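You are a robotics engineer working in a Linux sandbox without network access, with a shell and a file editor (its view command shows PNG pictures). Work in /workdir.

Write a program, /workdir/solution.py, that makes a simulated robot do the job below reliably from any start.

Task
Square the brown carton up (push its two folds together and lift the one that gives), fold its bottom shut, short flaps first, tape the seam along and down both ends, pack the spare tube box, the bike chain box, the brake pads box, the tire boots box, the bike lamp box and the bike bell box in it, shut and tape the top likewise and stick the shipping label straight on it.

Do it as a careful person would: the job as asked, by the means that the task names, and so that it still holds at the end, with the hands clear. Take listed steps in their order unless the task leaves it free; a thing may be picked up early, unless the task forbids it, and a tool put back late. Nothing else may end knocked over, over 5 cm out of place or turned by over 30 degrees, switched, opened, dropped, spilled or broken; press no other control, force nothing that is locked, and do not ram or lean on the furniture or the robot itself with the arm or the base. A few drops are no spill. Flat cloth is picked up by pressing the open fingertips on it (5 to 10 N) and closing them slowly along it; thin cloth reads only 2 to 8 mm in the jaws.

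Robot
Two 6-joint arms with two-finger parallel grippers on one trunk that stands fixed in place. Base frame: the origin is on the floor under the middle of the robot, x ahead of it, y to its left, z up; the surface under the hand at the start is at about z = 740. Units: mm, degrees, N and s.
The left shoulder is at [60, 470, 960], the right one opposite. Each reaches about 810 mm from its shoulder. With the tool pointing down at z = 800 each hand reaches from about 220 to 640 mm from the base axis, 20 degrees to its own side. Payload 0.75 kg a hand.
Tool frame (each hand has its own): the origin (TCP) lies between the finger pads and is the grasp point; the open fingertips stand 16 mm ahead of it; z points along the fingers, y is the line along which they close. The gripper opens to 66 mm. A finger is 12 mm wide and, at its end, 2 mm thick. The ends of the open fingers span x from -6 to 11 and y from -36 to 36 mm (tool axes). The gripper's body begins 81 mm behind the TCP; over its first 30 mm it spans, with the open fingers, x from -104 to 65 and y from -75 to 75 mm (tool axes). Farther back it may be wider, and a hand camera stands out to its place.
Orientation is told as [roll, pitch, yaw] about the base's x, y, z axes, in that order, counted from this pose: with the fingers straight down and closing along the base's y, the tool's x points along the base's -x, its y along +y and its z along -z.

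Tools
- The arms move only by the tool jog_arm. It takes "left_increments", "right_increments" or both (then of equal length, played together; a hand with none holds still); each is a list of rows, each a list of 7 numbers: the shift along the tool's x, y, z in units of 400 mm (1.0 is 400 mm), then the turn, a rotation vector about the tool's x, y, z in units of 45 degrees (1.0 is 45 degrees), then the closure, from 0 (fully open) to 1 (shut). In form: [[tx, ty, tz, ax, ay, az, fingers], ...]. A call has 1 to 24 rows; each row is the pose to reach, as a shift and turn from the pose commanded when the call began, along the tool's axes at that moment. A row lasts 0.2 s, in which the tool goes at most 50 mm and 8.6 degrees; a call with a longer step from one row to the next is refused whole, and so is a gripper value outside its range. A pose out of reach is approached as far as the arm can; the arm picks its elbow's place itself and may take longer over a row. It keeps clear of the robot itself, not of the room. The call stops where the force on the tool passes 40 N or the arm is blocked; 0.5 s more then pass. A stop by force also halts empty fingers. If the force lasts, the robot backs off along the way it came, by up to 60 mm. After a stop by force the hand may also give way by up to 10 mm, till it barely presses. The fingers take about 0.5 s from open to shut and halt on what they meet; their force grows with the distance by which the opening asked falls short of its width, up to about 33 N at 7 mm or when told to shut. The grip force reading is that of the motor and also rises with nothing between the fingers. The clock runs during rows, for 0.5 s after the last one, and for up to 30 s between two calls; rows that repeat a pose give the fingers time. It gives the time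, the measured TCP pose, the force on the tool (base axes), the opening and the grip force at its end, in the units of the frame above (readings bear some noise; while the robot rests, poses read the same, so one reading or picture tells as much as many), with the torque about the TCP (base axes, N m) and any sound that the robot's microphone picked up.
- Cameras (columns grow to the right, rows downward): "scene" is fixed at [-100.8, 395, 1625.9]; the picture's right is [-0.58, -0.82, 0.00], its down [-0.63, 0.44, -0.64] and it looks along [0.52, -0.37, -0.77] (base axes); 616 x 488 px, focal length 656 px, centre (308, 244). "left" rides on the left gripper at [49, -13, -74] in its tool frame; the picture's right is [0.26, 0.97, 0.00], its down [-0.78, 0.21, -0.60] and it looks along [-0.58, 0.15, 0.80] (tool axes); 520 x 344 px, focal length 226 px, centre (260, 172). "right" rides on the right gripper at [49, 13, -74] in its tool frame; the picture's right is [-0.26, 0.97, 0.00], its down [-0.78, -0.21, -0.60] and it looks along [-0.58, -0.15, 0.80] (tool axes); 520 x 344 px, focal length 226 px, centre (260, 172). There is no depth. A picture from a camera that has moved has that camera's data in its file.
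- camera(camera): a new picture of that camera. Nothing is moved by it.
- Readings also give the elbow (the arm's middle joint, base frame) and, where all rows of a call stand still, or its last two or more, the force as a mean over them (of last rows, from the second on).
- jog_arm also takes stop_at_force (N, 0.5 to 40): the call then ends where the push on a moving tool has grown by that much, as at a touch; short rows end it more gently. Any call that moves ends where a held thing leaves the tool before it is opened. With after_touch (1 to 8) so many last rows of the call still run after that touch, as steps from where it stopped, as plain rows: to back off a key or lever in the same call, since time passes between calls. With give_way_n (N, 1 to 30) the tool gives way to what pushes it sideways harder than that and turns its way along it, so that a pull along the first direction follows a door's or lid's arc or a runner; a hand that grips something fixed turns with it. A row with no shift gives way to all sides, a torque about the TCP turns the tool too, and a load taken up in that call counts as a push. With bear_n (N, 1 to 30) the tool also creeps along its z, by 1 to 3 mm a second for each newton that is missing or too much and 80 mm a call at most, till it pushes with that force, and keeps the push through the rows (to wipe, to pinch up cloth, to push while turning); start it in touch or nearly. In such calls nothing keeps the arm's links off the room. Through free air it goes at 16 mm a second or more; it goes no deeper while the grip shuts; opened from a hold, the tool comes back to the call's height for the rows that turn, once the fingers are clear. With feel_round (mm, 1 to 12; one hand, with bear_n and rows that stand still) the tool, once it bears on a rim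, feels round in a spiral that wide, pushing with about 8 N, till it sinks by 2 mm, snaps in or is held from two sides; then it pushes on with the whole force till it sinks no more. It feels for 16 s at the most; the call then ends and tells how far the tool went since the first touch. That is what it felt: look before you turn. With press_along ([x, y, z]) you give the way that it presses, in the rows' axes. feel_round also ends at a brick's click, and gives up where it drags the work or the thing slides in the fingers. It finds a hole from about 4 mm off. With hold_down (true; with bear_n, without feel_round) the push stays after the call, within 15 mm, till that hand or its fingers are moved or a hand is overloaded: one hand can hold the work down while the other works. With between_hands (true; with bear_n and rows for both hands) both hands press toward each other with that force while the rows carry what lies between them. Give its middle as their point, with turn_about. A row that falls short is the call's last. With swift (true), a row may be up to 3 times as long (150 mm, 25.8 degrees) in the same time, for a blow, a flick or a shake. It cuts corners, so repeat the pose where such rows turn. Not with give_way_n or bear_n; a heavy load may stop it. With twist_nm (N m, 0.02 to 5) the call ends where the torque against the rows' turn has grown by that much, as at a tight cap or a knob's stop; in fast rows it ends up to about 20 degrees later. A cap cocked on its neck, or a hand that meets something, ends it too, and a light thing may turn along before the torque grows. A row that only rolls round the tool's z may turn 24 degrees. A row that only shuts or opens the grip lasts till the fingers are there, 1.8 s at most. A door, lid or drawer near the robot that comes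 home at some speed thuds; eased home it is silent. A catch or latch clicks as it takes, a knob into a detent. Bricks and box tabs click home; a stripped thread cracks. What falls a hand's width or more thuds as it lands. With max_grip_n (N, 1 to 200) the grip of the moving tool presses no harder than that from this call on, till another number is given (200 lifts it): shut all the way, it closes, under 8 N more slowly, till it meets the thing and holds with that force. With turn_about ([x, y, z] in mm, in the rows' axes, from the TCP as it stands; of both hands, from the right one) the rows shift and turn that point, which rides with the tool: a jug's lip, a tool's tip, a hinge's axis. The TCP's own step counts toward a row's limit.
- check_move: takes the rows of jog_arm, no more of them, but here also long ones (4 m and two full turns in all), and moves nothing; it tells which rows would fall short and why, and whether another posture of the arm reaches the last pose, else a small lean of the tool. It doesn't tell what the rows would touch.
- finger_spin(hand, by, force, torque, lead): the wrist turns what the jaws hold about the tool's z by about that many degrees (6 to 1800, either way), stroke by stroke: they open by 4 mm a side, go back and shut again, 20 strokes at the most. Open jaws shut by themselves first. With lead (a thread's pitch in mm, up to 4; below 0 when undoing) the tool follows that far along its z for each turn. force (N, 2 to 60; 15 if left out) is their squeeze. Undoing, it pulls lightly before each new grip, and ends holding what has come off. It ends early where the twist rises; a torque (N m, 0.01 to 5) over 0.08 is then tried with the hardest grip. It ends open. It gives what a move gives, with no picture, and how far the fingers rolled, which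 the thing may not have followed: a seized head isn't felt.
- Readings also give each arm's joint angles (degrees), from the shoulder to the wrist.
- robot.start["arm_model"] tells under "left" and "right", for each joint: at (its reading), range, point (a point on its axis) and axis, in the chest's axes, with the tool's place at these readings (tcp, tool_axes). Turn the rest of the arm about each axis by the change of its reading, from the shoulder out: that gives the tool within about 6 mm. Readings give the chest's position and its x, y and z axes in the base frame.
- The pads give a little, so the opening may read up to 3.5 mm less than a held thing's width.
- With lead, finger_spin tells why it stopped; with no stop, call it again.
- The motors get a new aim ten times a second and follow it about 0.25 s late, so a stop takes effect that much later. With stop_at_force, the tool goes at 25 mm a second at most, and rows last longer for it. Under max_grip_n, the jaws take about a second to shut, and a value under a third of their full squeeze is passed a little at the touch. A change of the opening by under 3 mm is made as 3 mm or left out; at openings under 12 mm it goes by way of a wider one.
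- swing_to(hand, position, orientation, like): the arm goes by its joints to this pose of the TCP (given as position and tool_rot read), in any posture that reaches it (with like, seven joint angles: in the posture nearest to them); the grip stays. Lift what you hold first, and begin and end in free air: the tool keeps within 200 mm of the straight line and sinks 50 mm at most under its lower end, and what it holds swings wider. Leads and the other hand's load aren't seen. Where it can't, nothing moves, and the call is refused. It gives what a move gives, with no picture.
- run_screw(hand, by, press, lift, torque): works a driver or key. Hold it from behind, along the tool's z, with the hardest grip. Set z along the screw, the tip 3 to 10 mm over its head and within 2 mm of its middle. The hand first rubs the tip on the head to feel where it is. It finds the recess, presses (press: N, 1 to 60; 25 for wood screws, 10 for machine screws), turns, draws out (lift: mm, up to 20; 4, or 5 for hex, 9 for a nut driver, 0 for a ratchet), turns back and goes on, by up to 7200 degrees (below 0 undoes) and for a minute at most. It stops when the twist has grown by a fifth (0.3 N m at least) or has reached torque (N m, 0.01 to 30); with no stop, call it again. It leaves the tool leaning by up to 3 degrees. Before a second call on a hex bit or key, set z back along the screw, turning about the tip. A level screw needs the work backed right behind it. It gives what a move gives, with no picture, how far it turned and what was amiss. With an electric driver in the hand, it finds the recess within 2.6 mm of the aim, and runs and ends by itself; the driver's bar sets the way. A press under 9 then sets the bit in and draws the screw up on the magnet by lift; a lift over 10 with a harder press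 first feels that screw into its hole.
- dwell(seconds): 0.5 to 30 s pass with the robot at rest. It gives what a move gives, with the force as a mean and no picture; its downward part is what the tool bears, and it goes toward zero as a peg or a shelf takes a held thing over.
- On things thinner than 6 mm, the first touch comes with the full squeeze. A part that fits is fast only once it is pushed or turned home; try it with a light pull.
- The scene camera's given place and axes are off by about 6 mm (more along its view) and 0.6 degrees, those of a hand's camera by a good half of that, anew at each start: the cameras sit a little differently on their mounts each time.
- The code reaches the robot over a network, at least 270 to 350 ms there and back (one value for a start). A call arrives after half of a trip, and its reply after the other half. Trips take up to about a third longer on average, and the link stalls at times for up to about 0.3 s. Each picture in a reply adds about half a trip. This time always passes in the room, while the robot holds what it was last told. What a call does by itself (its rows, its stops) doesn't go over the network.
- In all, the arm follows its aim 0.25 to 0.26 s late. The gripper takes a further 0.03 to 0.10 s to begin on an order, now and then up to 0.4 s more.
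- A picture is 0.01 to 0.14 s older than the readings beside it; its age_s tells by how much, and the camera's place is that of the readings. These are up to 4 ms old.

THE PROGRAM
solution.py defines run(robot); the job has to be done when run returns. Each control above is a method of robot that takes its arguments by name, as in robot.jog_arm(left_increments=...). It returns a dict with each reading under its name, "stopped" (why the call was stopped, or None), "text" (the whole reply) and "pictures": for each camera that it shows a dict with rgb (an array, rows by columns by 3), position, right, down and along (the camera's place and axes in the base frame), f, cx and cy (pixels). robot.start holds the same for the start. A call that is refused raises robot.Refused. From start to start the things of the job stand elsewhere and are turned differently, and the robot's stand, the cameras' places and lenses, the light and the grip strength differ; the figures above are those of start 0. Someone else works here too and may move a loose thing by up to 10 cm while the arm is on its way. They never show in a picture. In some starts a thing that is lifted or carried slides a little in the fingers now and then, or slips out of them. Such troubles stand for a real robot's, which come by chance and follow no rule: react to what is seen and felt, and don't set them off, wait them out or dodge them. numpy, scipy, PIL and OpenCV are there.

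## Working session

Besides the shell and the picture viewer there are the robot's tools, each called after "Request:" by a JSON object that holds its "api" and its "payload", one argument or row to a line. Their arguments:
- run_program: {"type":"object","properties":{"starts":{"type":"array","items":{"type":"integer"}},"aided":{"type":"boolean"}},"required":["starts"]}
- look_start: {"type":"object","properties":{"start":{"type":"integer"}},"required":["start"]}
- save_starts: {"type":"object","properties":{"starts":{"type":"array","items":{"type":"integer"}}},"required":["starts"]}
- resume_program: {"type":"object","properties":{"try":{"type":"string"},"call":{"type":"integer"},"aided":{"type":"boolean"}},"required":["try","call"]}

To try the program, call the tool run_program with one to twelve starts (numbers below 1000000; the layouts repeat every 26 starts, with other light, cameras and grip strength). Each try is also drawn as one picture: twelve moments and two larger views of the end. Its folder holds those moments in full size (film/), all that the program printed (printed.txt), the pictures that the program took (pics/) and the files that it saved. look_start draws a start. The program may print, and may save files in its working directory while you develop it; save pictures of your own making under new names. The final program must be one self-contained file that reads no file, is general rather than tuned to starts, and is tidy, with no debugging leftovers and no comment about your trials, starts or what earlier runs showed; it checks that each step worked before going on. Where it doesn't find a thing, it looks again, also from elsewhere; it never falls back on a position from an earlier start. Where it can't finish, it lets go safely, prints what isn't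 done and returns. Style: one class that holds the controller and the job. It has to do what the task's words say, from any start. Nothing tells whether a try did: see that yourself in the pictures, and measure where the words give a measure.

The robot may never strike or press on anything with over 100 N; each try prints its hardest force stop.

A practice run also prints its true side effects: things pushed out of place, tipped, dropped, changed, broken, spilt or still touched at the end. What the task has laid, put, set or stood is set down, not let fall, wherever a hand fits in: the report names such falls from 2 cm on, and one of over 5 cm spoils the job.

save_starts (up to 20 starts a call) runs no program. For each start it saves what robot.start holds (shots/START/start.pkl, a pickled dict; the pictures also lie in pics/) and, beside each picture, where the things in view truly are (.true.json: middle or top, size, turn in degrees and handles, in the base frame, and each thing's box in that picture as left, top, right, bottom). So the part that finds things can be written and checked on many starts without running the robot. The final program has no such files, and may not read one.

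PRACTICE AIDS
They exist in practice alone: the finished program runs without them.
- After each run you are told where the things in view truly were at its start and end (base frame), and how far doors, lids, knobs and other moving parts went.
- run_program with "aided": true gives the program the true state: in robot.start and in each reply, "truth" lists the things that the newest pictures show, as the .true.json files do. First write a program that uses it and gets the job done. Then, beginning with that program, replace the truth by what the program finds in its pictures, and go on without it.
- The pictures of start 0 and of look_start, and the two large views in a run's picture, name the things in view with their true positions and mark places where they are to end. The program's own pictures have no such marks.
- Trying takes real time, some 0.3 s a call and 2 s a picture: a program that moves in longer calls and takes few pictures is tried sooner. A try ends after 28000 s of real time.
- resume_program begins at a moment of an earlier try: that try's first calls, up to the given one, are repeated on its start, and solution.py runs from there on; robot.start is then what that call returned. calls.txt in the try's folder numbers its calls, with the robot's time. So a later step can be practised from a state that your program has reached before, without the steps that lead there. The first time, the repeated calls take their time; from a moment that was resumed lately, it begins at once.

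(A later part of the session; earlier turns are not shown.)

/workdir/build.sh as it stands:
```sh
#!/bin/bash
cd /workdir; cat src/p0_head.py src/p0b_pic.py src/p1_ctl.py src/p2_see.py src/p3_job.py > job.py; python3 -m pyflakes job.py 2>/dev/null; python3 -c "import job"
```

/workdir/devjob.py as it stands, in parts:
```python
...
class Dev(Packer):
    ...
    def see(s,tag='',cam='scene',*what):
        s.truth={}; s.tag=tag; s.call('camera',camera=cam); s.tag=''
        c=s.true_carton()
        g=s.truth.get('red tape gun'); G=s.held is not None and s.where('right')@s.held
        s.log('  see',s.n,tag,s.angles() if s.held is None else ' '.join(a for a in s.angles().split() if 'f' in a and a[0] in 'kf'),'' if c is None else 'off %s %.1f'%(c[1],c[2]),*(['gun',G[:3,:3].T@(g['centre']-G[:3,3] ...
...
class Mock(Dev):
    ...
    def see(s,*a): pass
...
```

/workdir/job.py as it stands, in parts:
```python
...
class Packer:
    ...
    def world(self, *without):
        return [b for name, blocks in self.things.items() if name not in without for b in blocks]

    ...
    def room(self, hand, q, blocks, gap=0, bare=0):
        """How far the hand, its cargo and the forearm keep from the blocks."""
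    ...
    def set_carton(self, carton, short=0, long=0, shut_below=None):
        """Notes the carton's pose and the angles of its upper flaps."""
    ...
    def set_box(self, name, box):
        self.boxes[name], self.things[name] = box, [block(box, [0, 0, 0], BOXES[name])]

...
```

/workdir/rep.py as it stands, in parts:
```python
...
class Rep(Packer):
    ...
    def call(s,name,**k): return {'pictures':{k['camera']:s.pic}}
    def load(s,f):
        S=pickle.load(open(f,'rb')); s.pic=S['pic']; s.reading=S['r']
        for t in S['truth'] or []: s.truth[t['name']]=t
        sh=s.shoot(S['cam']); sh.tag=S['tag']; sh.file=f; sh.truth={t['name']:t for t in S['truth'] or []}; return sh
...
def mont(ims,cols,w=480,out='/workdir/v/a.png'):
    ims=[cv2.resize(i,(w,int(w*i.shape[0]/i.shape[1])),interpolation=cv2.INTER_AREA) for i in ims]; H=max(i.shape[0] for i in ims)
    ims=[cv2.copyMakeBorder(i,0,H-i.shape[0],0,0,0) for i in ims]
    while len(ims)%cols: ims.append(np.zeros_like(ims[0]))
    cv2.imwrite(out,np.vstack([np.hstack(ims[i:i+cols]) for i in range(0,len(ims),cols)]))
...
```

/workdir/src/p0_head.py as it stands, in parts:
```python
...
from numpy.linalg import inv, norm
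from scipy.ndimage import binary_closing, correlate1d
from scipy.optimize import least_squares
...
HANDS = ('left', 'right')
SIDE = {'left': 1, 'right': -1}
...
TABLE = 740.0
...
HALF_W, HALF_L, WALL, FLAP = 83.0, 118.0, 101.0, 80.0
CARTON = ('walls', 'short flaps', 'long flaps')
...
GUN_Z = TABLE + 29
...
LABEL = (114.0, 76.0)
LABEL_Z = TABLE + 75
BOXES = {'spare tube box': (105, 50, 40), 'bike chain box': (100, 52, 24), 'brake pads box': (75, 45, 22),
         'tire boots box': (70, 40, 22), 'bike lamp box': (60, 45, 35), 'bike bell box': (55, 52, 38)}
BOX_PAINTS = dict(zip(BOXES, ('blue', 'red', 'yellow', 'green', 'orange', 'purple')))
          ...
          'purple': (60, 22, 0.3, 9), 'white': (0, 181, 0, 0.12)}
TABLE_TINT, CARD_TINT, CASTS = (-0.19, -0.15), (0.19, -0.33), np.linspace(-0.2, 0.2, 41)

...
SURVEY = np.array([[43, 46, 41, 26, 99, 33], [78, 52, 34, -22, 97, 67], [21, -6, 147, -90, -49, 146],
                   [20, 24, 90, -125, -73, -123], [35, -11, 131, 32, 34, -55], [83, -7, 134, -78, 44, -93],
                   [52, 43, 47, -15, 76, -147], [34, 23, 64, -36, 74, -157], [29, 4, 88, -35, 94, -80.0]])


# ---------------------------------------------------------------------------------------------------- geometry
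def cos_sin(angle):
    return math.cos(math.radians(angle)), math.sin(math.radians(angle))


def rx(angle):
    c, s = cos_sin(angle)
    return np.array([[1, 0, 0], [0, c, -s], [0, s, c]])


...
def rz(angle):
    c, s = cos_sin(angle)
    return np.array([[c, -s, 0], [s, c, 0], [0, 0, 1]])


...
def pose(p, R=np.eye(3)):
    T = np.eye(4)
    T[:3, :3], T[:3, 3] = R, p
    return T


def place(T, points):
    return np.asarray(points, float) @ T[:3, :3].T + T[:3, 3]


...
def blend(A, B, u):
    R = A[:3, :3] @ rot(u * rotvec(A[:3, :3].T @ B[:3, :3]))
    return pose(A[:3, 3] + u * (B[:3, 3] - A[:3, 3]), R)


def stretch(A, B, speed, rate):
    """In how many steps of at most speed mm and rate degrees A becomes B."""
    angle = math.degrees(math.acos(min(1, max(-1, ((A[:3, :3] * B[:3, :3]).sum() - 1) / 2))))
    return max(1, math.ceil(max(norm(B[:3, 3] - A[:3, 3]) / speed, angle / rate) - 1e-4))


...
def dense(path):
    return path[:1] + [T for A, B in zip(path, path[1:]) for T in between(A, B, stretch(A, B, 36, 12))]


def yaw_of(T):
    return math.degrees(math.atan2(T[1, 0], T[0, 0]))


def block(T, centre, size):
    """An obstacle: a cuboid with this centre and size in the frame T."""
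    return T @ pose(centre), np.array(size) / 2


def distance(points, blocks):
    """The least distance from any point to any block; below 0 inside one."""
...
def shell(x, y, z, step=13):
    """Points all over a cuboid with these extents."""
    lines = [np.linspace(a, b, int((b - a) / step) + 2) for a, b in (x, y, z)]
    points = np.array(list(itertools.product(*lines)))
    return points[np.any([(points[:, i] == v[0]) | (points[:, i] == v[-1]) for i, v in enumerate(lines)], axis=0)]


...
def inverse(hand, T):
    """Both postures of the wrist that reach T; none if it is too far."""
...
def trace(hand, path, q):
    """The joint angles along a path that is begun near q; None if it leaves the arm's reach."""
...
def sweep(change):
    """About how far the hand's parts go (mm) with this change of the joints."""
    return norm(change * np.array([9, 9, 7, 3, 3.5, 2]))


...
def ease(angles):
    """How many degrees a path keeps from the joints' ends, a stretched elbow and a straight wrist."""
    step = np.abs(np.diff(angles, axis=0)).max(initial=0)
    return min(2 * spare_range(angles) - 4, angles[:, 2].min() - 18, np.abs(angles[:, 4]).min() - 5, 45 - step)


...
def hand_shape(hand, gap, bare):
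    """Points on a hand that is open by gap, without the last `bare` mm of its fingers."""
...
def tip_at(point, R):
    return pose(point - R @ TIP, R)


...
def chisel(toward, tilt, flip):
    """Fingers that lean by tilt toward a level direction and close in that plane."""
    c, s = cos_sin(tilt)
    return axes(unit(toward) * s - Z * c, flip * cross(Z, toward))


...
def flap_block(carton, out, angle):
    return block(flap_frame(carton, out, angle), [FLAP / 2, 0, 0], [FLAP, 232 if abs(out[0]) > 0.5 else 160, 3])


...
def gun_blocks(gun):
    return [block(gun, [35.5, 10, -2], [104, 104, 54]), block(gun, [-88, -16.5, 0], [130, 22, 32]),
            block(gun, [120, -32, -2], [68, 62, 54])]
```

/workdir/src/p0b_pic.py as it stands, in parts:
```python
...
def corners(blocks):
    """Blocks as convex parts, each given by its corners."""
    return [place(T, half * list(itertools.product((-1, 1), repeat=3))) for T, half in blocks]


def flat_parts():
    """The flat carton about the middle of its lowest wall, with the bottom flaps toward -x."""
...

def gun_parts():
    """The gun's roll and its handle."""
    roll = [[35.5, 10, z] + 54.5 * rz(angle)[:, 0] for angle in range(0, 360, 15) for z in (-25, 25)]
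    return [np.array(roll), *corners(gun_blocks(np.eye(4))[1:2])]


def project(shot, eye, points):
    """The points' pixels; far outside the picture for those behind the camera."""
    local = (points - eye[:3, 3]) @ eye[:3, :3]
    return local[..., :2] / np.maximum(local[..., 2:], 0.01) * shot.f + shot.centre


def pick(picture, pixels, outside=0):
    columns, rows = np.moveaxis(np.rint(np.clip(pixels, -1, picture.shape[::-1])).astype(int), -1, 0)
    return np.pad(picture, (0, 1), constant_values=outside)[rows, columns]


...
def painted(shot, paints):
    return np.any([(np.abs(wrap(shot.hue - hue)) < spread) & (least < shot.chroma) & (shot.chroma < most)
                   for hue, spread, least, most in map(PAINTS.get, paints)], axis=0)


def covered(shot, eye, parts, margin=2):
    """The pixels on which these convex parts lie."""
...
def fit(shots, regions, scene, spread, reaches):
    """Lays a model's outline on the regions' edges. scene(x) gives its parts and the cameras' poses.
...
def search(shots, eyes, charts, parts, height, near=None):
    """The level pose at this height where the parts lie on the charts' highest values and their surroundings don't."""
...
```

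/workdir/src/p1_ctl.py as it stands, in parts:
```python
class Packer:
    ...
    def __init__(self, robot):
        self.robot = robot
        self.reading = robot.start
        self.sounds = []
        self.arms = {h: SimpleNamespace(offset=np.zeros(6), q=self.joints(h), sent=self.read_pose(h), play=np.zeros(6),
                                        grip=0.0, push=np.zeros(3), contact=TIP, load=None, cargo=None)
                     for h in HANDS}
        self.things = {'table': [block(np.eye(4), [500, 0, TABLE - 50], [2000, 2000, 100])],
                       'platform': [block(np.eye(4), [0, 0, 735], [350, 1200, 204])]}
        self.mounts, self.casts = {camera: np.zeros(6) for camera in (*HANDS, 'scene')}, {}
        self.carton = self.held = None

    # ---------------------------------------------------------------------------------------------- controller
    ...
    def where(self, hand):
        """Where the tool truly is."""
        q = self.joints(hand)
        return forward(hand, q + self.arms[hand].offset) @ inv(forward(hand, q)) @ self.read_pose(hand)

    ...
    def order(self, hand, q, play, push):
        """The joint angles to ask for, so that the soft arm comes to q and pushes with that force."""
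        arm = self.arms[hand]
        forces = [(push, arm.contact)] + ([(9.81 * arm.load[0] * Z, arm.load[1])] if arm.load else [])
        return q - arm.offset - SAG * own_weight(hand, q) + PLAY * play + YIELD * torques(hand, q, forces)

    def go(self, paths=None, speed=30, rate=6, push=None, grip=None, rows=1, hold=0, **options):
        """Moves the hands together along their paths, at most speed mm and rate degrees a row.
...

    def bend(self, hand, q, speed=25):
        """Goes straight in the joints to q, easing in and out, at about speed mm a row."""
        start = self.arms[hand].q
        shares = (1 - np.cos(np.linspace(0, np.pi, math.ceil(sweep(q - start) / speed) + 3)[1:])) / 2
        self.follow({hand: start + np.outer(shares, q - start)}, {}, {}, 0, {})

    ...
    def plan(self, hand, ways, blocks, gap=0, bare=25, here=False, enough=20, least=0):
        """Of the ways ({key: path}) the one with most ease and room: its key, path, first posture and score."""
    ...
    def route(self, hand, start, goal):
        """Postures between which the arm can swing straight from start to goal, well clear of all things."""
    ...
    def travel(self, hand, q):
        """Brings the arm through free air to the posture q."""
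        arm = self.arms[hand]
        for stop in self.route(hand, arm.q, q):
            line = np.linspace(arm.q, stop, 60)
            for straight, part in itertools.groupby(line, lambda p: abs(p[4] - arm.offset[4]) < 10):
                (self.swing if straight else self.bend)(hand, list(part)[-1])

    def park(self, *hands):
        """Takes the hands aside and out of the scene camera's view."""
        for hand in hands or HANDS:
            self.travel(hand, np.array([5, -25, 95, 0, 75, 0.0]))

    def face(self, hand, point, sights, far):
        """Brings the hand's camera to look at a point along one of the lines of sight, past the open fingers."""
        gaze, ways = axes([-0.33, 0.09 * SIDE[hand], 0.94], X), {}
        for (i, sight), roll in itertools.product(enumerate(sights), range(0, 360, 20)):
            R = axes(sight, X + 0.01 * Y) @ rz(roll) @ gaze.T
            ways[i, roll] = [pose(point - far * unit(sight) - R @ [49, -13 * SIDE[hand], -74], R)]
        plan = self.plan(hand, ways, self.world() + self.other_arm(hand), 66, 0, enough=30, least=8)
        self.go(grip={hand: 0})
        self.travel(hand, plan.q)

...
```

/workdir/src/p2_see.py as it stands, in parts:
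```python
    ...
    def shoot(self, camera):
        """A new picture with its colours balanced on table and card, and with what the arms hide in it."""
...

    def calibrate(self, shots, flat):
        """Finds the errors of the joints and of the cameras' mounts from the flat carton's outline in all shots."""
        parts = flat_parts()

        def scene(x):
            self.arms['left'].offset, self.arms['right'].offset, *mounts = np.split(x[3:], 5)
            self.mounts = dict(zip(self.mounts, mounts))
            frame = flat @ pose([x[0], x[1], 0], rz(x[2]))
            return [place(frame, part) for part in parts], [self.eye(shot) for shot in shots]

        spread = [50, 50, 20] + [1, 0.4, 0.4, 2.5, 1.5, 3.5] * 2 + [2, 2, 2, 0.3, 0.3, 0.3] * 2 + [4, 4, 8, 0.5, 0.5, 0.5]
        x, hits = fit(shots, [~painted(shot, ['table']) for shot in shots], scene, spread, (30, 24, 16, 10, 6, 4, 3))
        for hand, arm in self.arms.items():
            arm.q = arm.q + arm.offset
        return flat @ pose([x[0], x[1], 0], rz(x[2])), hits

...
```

```bash
cd /workdir && python3 - <<'P'
s=open('src/p0_head.py').read()
s=s.replace("""[29, 4, 88, -35, 94, -80.0]])
""","""[29, 4, 88, -35, 94, -80.0]])
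WATCH = np.array([4, -41, 124, 24, 68, -110.0])
""")
open('src/p0_head.py','w').write(s)
s=open('src/p1_ctl.py').read()
s=s.replace('''"""Takes the hands aside and out of the scene camera's view."""
        for hand in hands or HANDS:
            self.travel(hand, np.array([5, -25, 95, 0, 75, 0.0]))''','''"""Takes the hands aside, where they watch the middle of the table, and opens them."""
        for hand in hands or HANDS:
            self.travel(hand, WATCH)
        self.set_grip(0, *hands)''')
s=s.replace('''        arm = self.arms[hand]
        for stop in self.route(hand, arm.q, q):''','''        arm = self.arms[hand]
        if sweep(q - arm.q) < 1:
            return
        for stop in self.route(hand, arm.q, q):''')
s=s.replace('''    def bend(self''','''    def set_grip(self, closure, *hands):
        """Opens or shuts empty fingers."""
        grip = {hand: closure for hand in hands or HANDS if self.arms[hand].grip != closure}
        if grip:
            self.go(grip=grip, hold=3)

    def bend(self''')
s=s.replace("self.go(grip={hand: 0})\n        self.travel(hand, plan.q)","self.set_grip(0, hand)\n        self.travel(hand, plan.q)\n        return self.shoot(hand)")
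s=s.replace('''"""Brings the hand's camera to look at a point along one of the lines of sight, past the open fingers."""''','''"""A shot of a point along one of the lines of sight, past the hand's open fingers."""''')
s=s.replace("        self.carton = self.held = None\n","        self.boxes = {}\n        self.flat = self.carton = self.gun = self.label = self.held = None\n")
open('src/p1_ctl.py','w').write(s)

s=open('src/p0b_pic.py').read()
s=s.replace('''def gun_parts():''','''def carton_parts(carton, depth, angles):
    """The walls as a solid, and the upper flaps at these angles."""
    flaps = [flap_block(carton, out, angle) for out, angle in zip((Y, -Y, X, -X), angles)]
    return corners([block(carton, [0, 0, -depth / 2], [2 * HALF_W, 2 * HALF_L, depth])] + flaps)


def gun_parts():''')
s=s.replace('''def project(''','''def moved(T, x):
    """A level pose, shifted by x[0] and x[1] and turned by x[2]."""
    return T @ pose([x[0], x[1], 0], rz(x[2]))


def project(''',1)
open('src/p0b_pic.py','w').write(s)

s=open('src/p2_see.py').read()
s=s[:s.index("    def calibrate(")]+'''    def watch(self):
        """Shots of the middle of the table from all cameras."""
        self.park()
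        return [self.shoot(camera) for camera in (*HANDS, 'scene')]

    def calibrate(self, shots):
        """Finds the errors of the joints and of the cameras' mounts from the flat carton's outline in all shots."""
        parts, before = flat_parts(), {hand: arm.offset for hand, arm in self.arms.items()}
        regions = [~painted(shot, ['table']) for shot in shots]
        charts = [~shot.hidden * (1.0 * painted(shot, ['card']) - ~region) for shot, region in zip(shots, regions)]
        flat = search(shots, [self.eye(shot) for shot in shots], charts, parts, TABLE)
        if flat is None:
            return False
        flat = flat if flat[0, 0] > 0 else moved(flat, [0, -160, 180])

        def scene(x):
            self.arms['left'].offset, self.arms['right'].offset, *mounts = np.split(x[3:], 5)
            self.mounts = dict(zip(self.mounts, mounts))
            return [place(moved(flat, x), part) for part in parts], [self.eye(shot) for shot in shots]

        spread = [50, 50, 20] + [1, 0.4, 0.4, 2.5, 1.5, 3.5] * 2 + [2, 2, 2, 0.3, 0.3, 0.3] * 2 + [4, 4, 8, 0.5, 0.5, 0.5]
        x, hits = fit(shots, regions, scene, spread, (30, 30, 24, 16, 10, 6, 4, 3))
        for hand, arm in self.arms.items():
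            arm.q = arm.q + arm.offset - before[hand]
        self.set_flat(moved(flat, x))
        return hits.sum() > max(500, len(hits) / 2)

    def locate(self, shots, parts, paints, height, near=None, mixed=False, without=(), least=0.3):
        """The level pose of a thing of this shape and colour; None unless that share of its outline is seen there.

        A mixed thing has other colours as well, and its outline is told from the table alone. The things named in
        `without` are not looked at.
        """
        eyes = [self.eye(shot) for shot in shots]
        others = corners([b for name in without for b in self.things.get(name, [])])
        own = [painted(shot, paints) for shot in shots]
        regions = [~painted(shot, ['table']) if mixed else binary_closing(mask, iterations=2) | mask
                   for shot, mask in zip(shots, own)]
        charts = [np.where(shot.hidden | covered(shot, eye, others), 0, 1.0 * mask - ~region)
                  for shot, eye, mask, region in zip(shots, eyes, own, regions)]
        best, most = None, 0
        for attempt in range(near is None, 4):
            rough = search(shots, eyes, charts, parts, height, near) if attempt else near
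            if rough is None:
                break

            def scene(x):
                return [place(moved(rough, x), part) for part in parts], eyes

            x, hits = fit(shots, regions, scene, [20, 20, 10], (12, 8, 5, 3, 3))
            share = hits.sum() / (len(hits) + 10)
            masks = [covered(shot, eye, scene(x)[0]) & (chart > 0) for shot, eye, chart in zip(shots, eyes, charts)]
            merit = share ** 2 * (sum(mask.sum() for mask in masks) - 20)
            self.note_fit(attempt, share, x)
            if share > least and merit > most:
                best, most = moved(rough, x), merit
                if share > least + 0.25:
                    break
            if attempt:
                charts = [chart - mask for chart, mask in zip(charts, masks)]
        return best

    def set_flat(self, flat):
        self.flat, self.things['flat'] = flat, [block(flat, [0, -80, 6], [262, 390, 13])]

    def see_flat(self, shots):
        flat = self.locate(shots, flat_parts(), ['card'], TABLE, self.flat, mixed=True)
        if flat is not None:
            self.set_flat(flat if flat[0, 0] > 0 else moved(flat, [0, -160, 180]))
        return flat is not None

    def see_carton(self, shots):
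        """Notes where the erected carton is, how far its walls are out of square and how its upper flaps stand."""
        angles = np.repeat([self.short, self.long], 2)
        level = pose([*place(self.carton, -WALL / 2 * Z)[:2], TABLE])
        local, eyes = inv(level) @ self.carton, [self.eye(shot) for shot in shots]
        found = self.locate(shots, carton_parts(local, self.depth, angles), CARD, TABLE, level, without=['gun'], least=0.1)
        if found is None:
            return False
        found = moved(found, [0, 0, 180 * (found[0, 0] < 0)])

        def scene(x):
            skewed = moved(found, x) @ local @ pose([0, 0, 0], np.eye(3) + np.outer(Y, X) * math.radians(x[3]))
            return carton_parts(skewed, self.depth, angles + x[4:]), eyes

        regions = [binary_closing(painted(shot, CARD), iterations=2) for shot in shots]
        x, hits = fit(shots, regions, scene, [20, 20, 10, 2, 6, 6, 6, 6], (14, 10, 6, 4, 3))
        self.note_fit('carton', hits.mean(), x)
        if hits.sum() < 0.35 * (len(hits) + 20):
            return False
        self.skew, self.flaps = x[3], angles + x[4:]
        self.set_carton(moved(found, x) @ local, *self.flaps.reshape(2, 2).mean(1))
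        return True

    def see_box(self, name, shots):
        others = [other for other in self.things if other in (*BOXES, *CARTON, 'flat', 'gun') and other != name]
        box = self.locate(shots, corners([block(np.eye(4), [0, 0, 0], BOXES[name])]), [BOX_PAINTS[name]],
                          TABLE + BOXES[name][2] / 2, self.boxes.get(name), mixed=True, without=others)
        if box is not None:
            self.set_box(name, box)
        return box is not None

    def see_gun(self, shots):
        gun = self.locate(shots, gun_parts(), ['red', 'orange'], GUN_Z, self.gun)
        if gun is not None:
            self.gun, self.things['gun'] = gun, gun_blocks(gun)
        return gun is not None

    def see_label(self, shots):
        label = self.locate(shots, corners([block(np.eye(4), [0, 0, 0], [*LABEL, 0.4])]), ['white'], LABEL_Z, self.label,
                            without=['back', 'drop'] * (self.label is None))
        if label is not None:
            self.label = moved(label, [0, 0, 180 * (label[0, 0] < 0)])
            self.things['feeder'] = [block(self.label, [26, 0, -38], [120, 118, 75])]
            self.things['label'] = [block(self.label, [0, 0, 0], [*LABEL, 2])]
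        return label is not None

    def find(self, what, see, hand, shots):
        """Looks for a thing in the shots, and then from other places over the hand's side of the table."""
        spots = [(x, y * SIDE[hand], TABLE) for x, y in ((450, 250), (450, 0), (600, 400), (380, 450))]
        while not see(shots):
            if not spots:
                raise RuntimeError(f'the {what} is not to be seen')
            with contextlib.suppress(RuntimeError):
                sights = [[x, y, -1] for x in (0, 0.4) for y in (-0.4, 0, 0.4)]
                shots = shots[-2:] + [self.face(hand, np.array(spots.pop(0)), sights, 430)]

    def find_carton(self):
        self.find('carton', self.see_carton, 'left', self.watch())

    def map_table(self, shots):
        """Finds the table's near edge, and takes all that hides it at the back or ends it at the right as in the way."""
        xs, ys = np.arange(180, 950, 5.0), np.arange(-750, 750, 5.0)
        grid = np.stack(np.meshgrid(xs, ys, [TABLE], indexing='ij'), axis=-1)[:, :, 0]
        bare = np.any([pick(binary_erosion(painted(shot, ['table']) & ~shot.hidden), project(shot, self.eye(shot), grid))
                       for shot in shots], axis=0)
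        bare = binary_opening(bare, np.ones((3, 3)))
        self.edge, end = xs[bare.mean(1) > 0.35][0] + 3, ys[bare.mean(0) > 0.25][0]
        self.things['wall'] = [block(np.eye(4), [500, end - 50, 1000], [2000, 100, 2000])]
        self.things['drop'] = [block(np.eye(4), [self.edge - 200, 0, TABLE - 1], [400, 2000, 1])]
        self.things['back'] = []
        for strip in np.split(np.arange(len(ys)), 15):
            back = np.median([xs[bare[:, i]].max(initial=self.edge + 450) for i in strip])
            self.things['back'] += [block(np.eye(4), [back + lean + 200, ys[strip].mean(), TABLE], [400, 100, 2 * height])
                                    for lean, height in ((0, 140), (50, 275))]
        del self.things['unseen']

    def survey(self):
        """Looks the table over with both hands, learns the arms' errors and finds all things."""
        self.things['unseen'] = [block(np.eye(4), *shape) for shape in (([600, 0, TABLE], [800, 1600, 220]),
                                 ([800, 0, TABLE], [400, 1600, 560]), ([500, -650, 1000], [1000, 100, 2000]))]
        for _ in range(3):
            before, views = self.watch(), {hand: [] for hand in HANDS}
            for hand in HANDS:
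                for q in SURVEY:
                    self.travel(hand, q)
                    views[hand].append(self.shoot(hand))
                self.park(hand)
            after = self.watch()
            if self.calibrate(before + views['left'] + views['right'] + after) and self.see_flat(before):
                first = self.flat
                if self.see_flat(after) and stretch(first, self.flat, 4, 1.5) == 1:
                    break
        else:
            raise RuntimeError('the flat carton is not to be seen')
        self.map_table(views['left'] + views['right'] + after)
        left, right = (views[hand][-2:] + after for hand in HANDS)
        self.find('tape gun', self.see_gun, 'right', right)
        self.find('label', self.see_label, 'right', right)
        for name in BOXES:
            self.find(name, functools.partial(self.see_box, name), 'left', left)

'''
open('src/p2_see.py','w').write(s)
s=open('src/p0_head.py').read()
s=s.replace("binary_closing, correlate1d","binary_closing, binary_erosion, binary_opening, correlate1d").replace("TABLE_TINT, CARD_TINT, CASTS =","CARD = ('card', 'orange')\nTABLE_TINT, CARD_TINT, CASTS =")
open('src/p0_head.py','w').write(s)
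s=open('rep.py').read()
s=s.replace("    def load(s,f):","    fits=[]\n    def note_fit(s,a,share,x): s.fits.append((a,round(float(share),2)))\n    def load(s,f):")
open('rep.py','w').write(s)
P
./build.sh
cat > t13.py <<'P'
from rep import *
ims=[]
def plot(s,extra=[]):
    im=np.zeros((340,600,3),'u1'); f=lambda P:np.int32(np.c_[(750-P[:,1])/2.5,(1000-P[:,0])/2.5])
    for n,B in s.things.items():
        if n in('table','drop'): continue
        for p in corners(B): cv2.polylines(im,[cv2.convexHull(f(p))],True,(255,255,255))
    cv2.line(im,(0,int((1000-s.edge)/2.5)),(600,int((1000-s.edge)/2.5)),(0,255,0))
    for p in extra: cv2.polylines(im,[cv2.convexHull(f(p))],True,(0,160,255))
    return im
if __name__=='__main__':
  for st in (3,5,7,8,9,12,20,21):
    s,shots=survey(st); s.things['unseen']=[]; s.fits=[]; s.set_flat(s.flat); t=time.time(); s.map_table(shots)
    R=[h for h in shots if h.camera=='right'][-2:]+shots[:1]; L=[h for h in shots if h.camera=='left'][-2:]+shots[:1]
    ok=[s.see_gun(R),s.see_label(R)]+[s.see_box(n,L) for n in BOXES]
    print(st,'%.1f'%(time.time()-t),all(ok),s.edge,s.fits,s.gun[:2,3],round(yaw_of(s.gun)))
    pickle.dump({k:getattr(s,k) for k in('things','flat','gun','label','boxes','edge')}|{'off':{h:s.arms[h].offset for h in HANDS}},open(f'lay/{st}.pkl','wb'))
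    ims.append(plot(s))
  mont(ims,3,500)
P
mkdir -p lay; python3 t13.py
```

```text
3 0.8 True 323.0 [(1, 0.65), (1, 0.63), (1, 0.61), (1, 0.7), (1, 0.62), (1, 0.62), (1, 0.78), (1, 0.73)] [ 524.7 -353.9] 5
5 0.9 True 228.0 [(1, 0.57), (1, 0.85), (1, 0.59), (1, 0.63), (1, 0.53), (2, 0.5), (3, 0.13), (1, 0.43), (1, 0.51), (1, 0.54)] [ 475.  -333.1] 19
7 0.9 True 368.0 [(1, 0.74), (1, 0.87), (1, 0.5), (1, 0.7), (1, 0.55), (2, 0.48), (3, 0.14), (1, 0.55), (1, 0.67), (1, 0.74)] [ 634.7 -301. ] -5
8 0.8 True 228.0 [(1, 0.63), (1, 0.89), (1, 0.76), (1, 0.72), (1, 0.65), (1, 0.47), (1, 0.82), (1, 0.64)] [ 479.1 -313.5] 4
9 1.1 True 228.0 [(1, 0.75), (1, 0.86), (1, 0.58), (1, 0.66), (1, 0.52), (2, 0.52), (3, 0.52), (1, 0.49), (1, 0.51), (2, 0.06), (3, 0.0), (1, 0.78)] [ 474.7 -346.7] 5
12 0.8 True 318.0 [(1, 0.81), (1, 0.91), (1, 0.47), (1, 0.76), (1, 0.66), (1, 0.56), (1, 0.7), (1, 0.68)] [ 571.7 -323.5] 11
20 0.9 True 228.0 [(1, 0.73), (1, 0.87), (1, 0.58), (1, 0.67), (1, 0.77), (1, 0.49), (1, 0.53), (2, 0.06), (3, 0.0), (1, 0.63)] [ 497.6 -363. ] 3
21 0.8 True 228.0 [(1, 0.75), (1, 0.89), (1, 0.68), (1, 0.89), (1, 0.69), (1, 0.58), (1, 0.74), (1, 0.68)] [ 440.2 -351. ] 10
```

View /workdir/v/a.png

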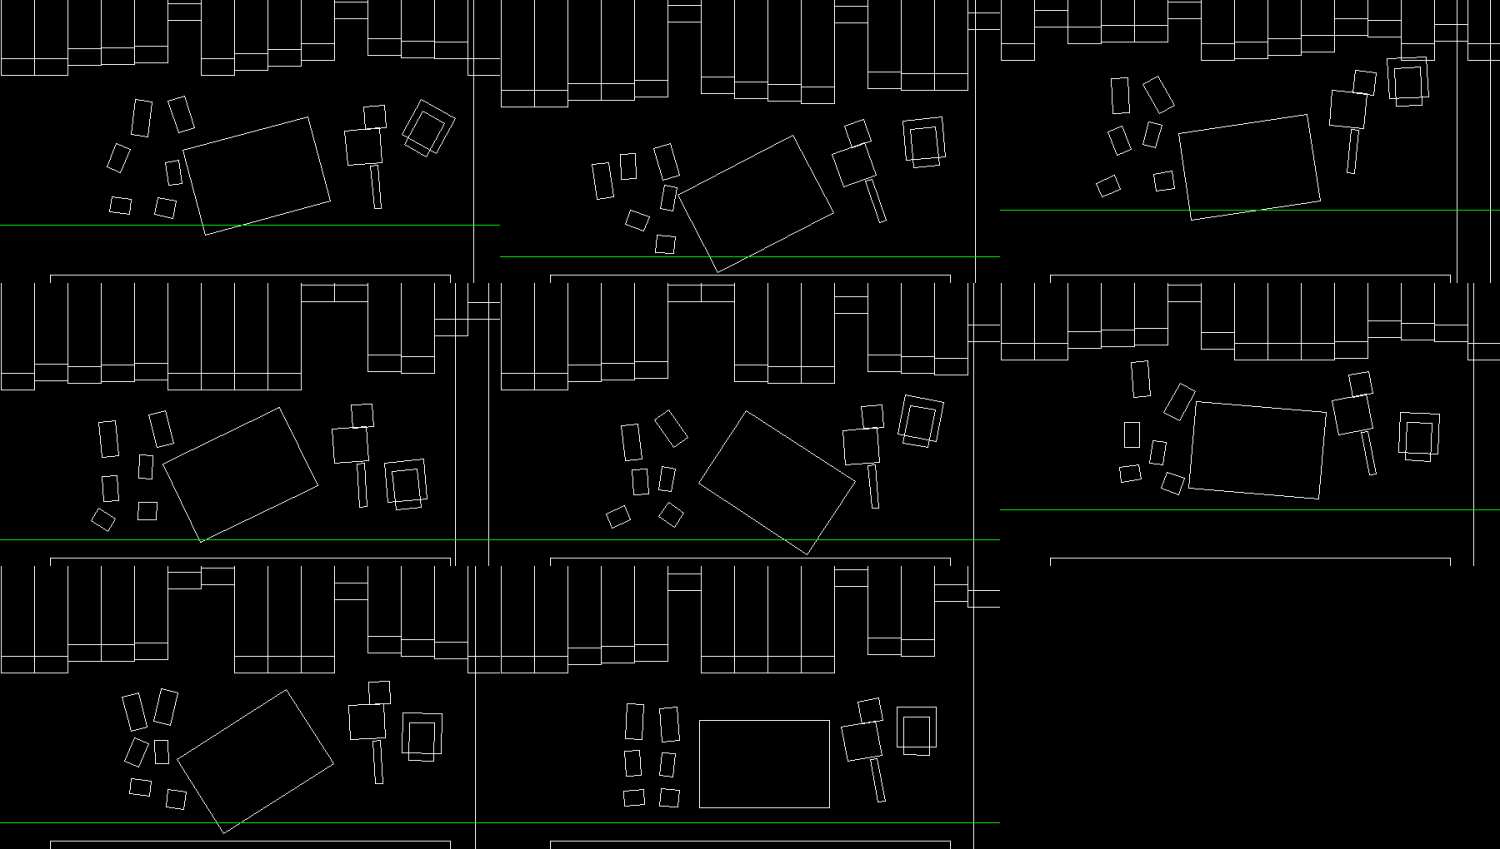

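```bash
cd /workdir && python3 - <<'P'
s=open('src/p2_see.py').read()
s=s.replace("""        self.things['back'] = []
        for strip in np.split(np.arange(len(ys)), 15):
            back = np.median([xs[bare[:, i]].max(initial=self.edge + 450) for i in strip])
""","""        for T, half in self.world('table', 'platform', 'wall', 'drop', 'back'):
            bare |= (np.abs(place(inv(T), grid)) < half + 25)[..., :2].all(2)
        self.things['back'] = []
        for strip in np.split(np.arange(len(ys)), 15):
            back = np.percentile([xs[bare[:, i]][-1] if bare[:, i].sum() > 50 else xs[-1] for i in strip], 15)
""").replace("        del self.things['unseen']\n","").replace("self.things['unseen'] = [","self.things['back'] = [").replace("                                 ([800, 0, TABLE]","                               ([800, 0, TABLE]")
s=s.replace("""        self.map_table(views['left'] + views['right'] + after)
""","""        shots = views['left'] + views['right'] + after
        self.map_table(shots)
""").replace("""'left', left)
""","""'left', left)
        self.map_table(shots)
""")
open('src/p2_see.py','w').write(s)
s=open('t13.py').read().replace("s.things['unseen']=[]; ","").replace("    print(st,","    s.map_table(shots); 0 and print(st,"); open('t13.py','w').write(s)
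s=open('src/p0_head.py').read()
s=s.replace("""    return [block(gun, [35.5, 10, -2], [104, 104, 54]), block(gun, [-88, -16.5, 0], [130, 22, 32]),
            block(gun, [120, -32, -2], [68, 62, 54])]""","""    roll = [block(gun @ pose([35.5, 10, -2], rz(angle)), [0, 0, 0], [102, 54, 54]) for angle in (0, 60, 120)]
    return [block(gun, [-88, -16.5, 0], [130, 22, 32]), block(gun, [120, -32, -2], [68, 62, 54]), *roll]""")
open('src/p0_head.py','w').write(s)
s=open('src/p0b_pic.py').read().replace("gun_blocks(np.eye(4))[1:2]","gun_blocks(np.eye(4))[:1]"); open('src/p0b_pic.py','w').write(s)
P
./build.sh; python3 t13.py
cat > t14.py <<'P'
from rep import *
def tips(flat,opened, rocked=0, slid=0, tilts=(29, 26), off=0,x=0):
    c, s = cos_sin(opened); along=flat[:3,1]
    base = flat @ pose([x, -115 - slid, 3.4], rx(rocked))
    return {'left': tip_at(place(base, [0, 232 + off, -3.4]), chisel(-along, tilts[0], -1)),'right': tip_at(place(base, [0, -160 * c - 2 - off, 160 * s + 0.5]), chisel(along, tilts[1], 1))}
for st in (3,5,7,8,9,12,20,21):
    s=Rep(); L=pickle.load(open(f'lay/{st}.pkl','rb')); s.__dict__.update(L); out=[]
    for x in (-30,0,30):
      for h in HANDS:
        path=[tips(s.flat,*a,x=x)[h] for a in ((2,0,0,(29,26),8),(45,),(75,0,40,(34,42)),(92,0,80,(48,50)),(100,18,70,(55,55)),(140,44,70,(55,55)))]
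        best=max([(round(ease(A)),round(min(s.room(h,q,s.world('table','flat','drop')) for q in A))) for q in inverse(h,path[0]) for A in [trace(h,dense(path),q)] if A is not None]+[(-99,0)])
        out.append('%3d/%3d'%best)
      out.append('|')
    print('%2d'%st,'%3d %3d %3d'%(*s.flat[:2,3],yaw_of(s.flat)),*out)
P
python3 t14.py
```

```text
 3 450  57  14  16/ -5  36/ 10 |  19/ -7  36/ 10 |  22/ -9  25/ 10 |
 5 350  54  27   4/ -1  37/  2 |   4/ -1  37/  1 |   6/ -1  30/ 10 |
 7 485  80   8  26/-17  35/ 19 |  29/-17  35/ 19 |  32/-17  26/ 11 |
 8 388 101  25   8/  0  36/ 10 |   9/ -1  25/  5 |  11/ -1   9/-18 |
 9 444 -13 -33   5/ 20 -33/ -1 | -15/ 21  -8/ 24 | -99/  0   5/ 36 |
12 504  57  -4  32/ 16  31/ 21 |  23/ 16  33/ 19 |  13/  0  33/ 14 |
20 369  51  32   1/-11  34/ 10 |   2/-17  22/-11 |   3/-17   5/-23 |
21 405  35   0  24/ 11  26/ 14 |  27/  9  29/  0 |  30/  0  33/ -7 |
```

```bash
cd /workdir && cat > t15.py <<'P'
exec(open('t14.py').read().split('for st in')[0])
SH=((2,0,0,(29,26),8),(45,),(75,0,40,(34,42)),(92,0,80,(48,50)),(100,18,70,(55,55)))
cloud=np.vstack([place(tips(I4,*a)[h],hand_shape(h,0,0)) for a in SH for h in HANDS]); cloud=cloud[cloud[:,2]<90]; rim=shell((-131,131),(-275,115),(6,6.1),20); rim=rim[(np.abs(rim[:,0])>130)|(np.abs(rim[:,1]+80)>194)]
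print(len(cloud),len(rim))
for st in (3,5,7,8,9,12,20,21):
    s=Rep(); L=pickle.load(open(f'lay/{st}.pkl','rb')); s.__dict__.update(L); B=s.world('table','flat','drop','back','wall','feeder','label','platform'); x0=max(400,s.edge+100); O=[]; t=time.time()
    for x,y,a in itertools.product(x0+np.arange(-30,46,15),range(-20,81,8),range(-15,16,5)):
        F=pose([x,y,740],rz(a)); r=distance(place(F,cloud),B)
        if r>4:
            way=min(distance(place(blend(s.flat,F,u),rim),B) for u in (.25,.5,.75,1))
            O.append((min(r,20)+min(way,5)*2-abs(a)*.3-abs(x-x0)*.05,x-x0,y,a,r,way))
    print(st,'%.1fs'%(time.time()-t),len(O),*[np.round(o).astype(int) for o in sorted(O)[::-1][:3]],round(distance(place(s.flat,cloud),B)))
P
python3 t15.py
```

```text
1508 136
3 0.6s 196 [28 30 -4  0 20  7] [27  0 -4 -5 19  8] [27  0  4 -5 18 15] -4
5 0.6s 193 [ 26 -30  20   5  19  11] [ 26 -30  20 -10  21  10] [ 25 -30  20   0  19   4] 0
7 0.6s 155 [ 26  15 -20 -10  23   7] [ 26   0 -20 -10  19   7] [ 26   0  -4 -15  21   7] -17
8 0.7s 243 [ 29 -15  36   0  20   6] [29  0 76  0 19 18] [29  0 44  0 19 12] 0
9 0.6s 217 [ 28 -15  20   0  19   5] [27  0 20 -5 19  5] [ 27 -15  20  -5  19  11] 24
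12 0.7s 217 [ 26  15   4 -10  21   9] [ 26  15  -4 -10  23   7] [ 26  15 -12 -10  23   5] 17
20 0.8s 355 [30  0 36  0 22 38] [ 30   0 -12   0  21   7] [29  0 28  0 19 40] -17
21 0.7s 154 [27  0 12 -5 19  9] [27  0 20 -5 19 16] [ 27 -15  20  -5  19  16] 0
```

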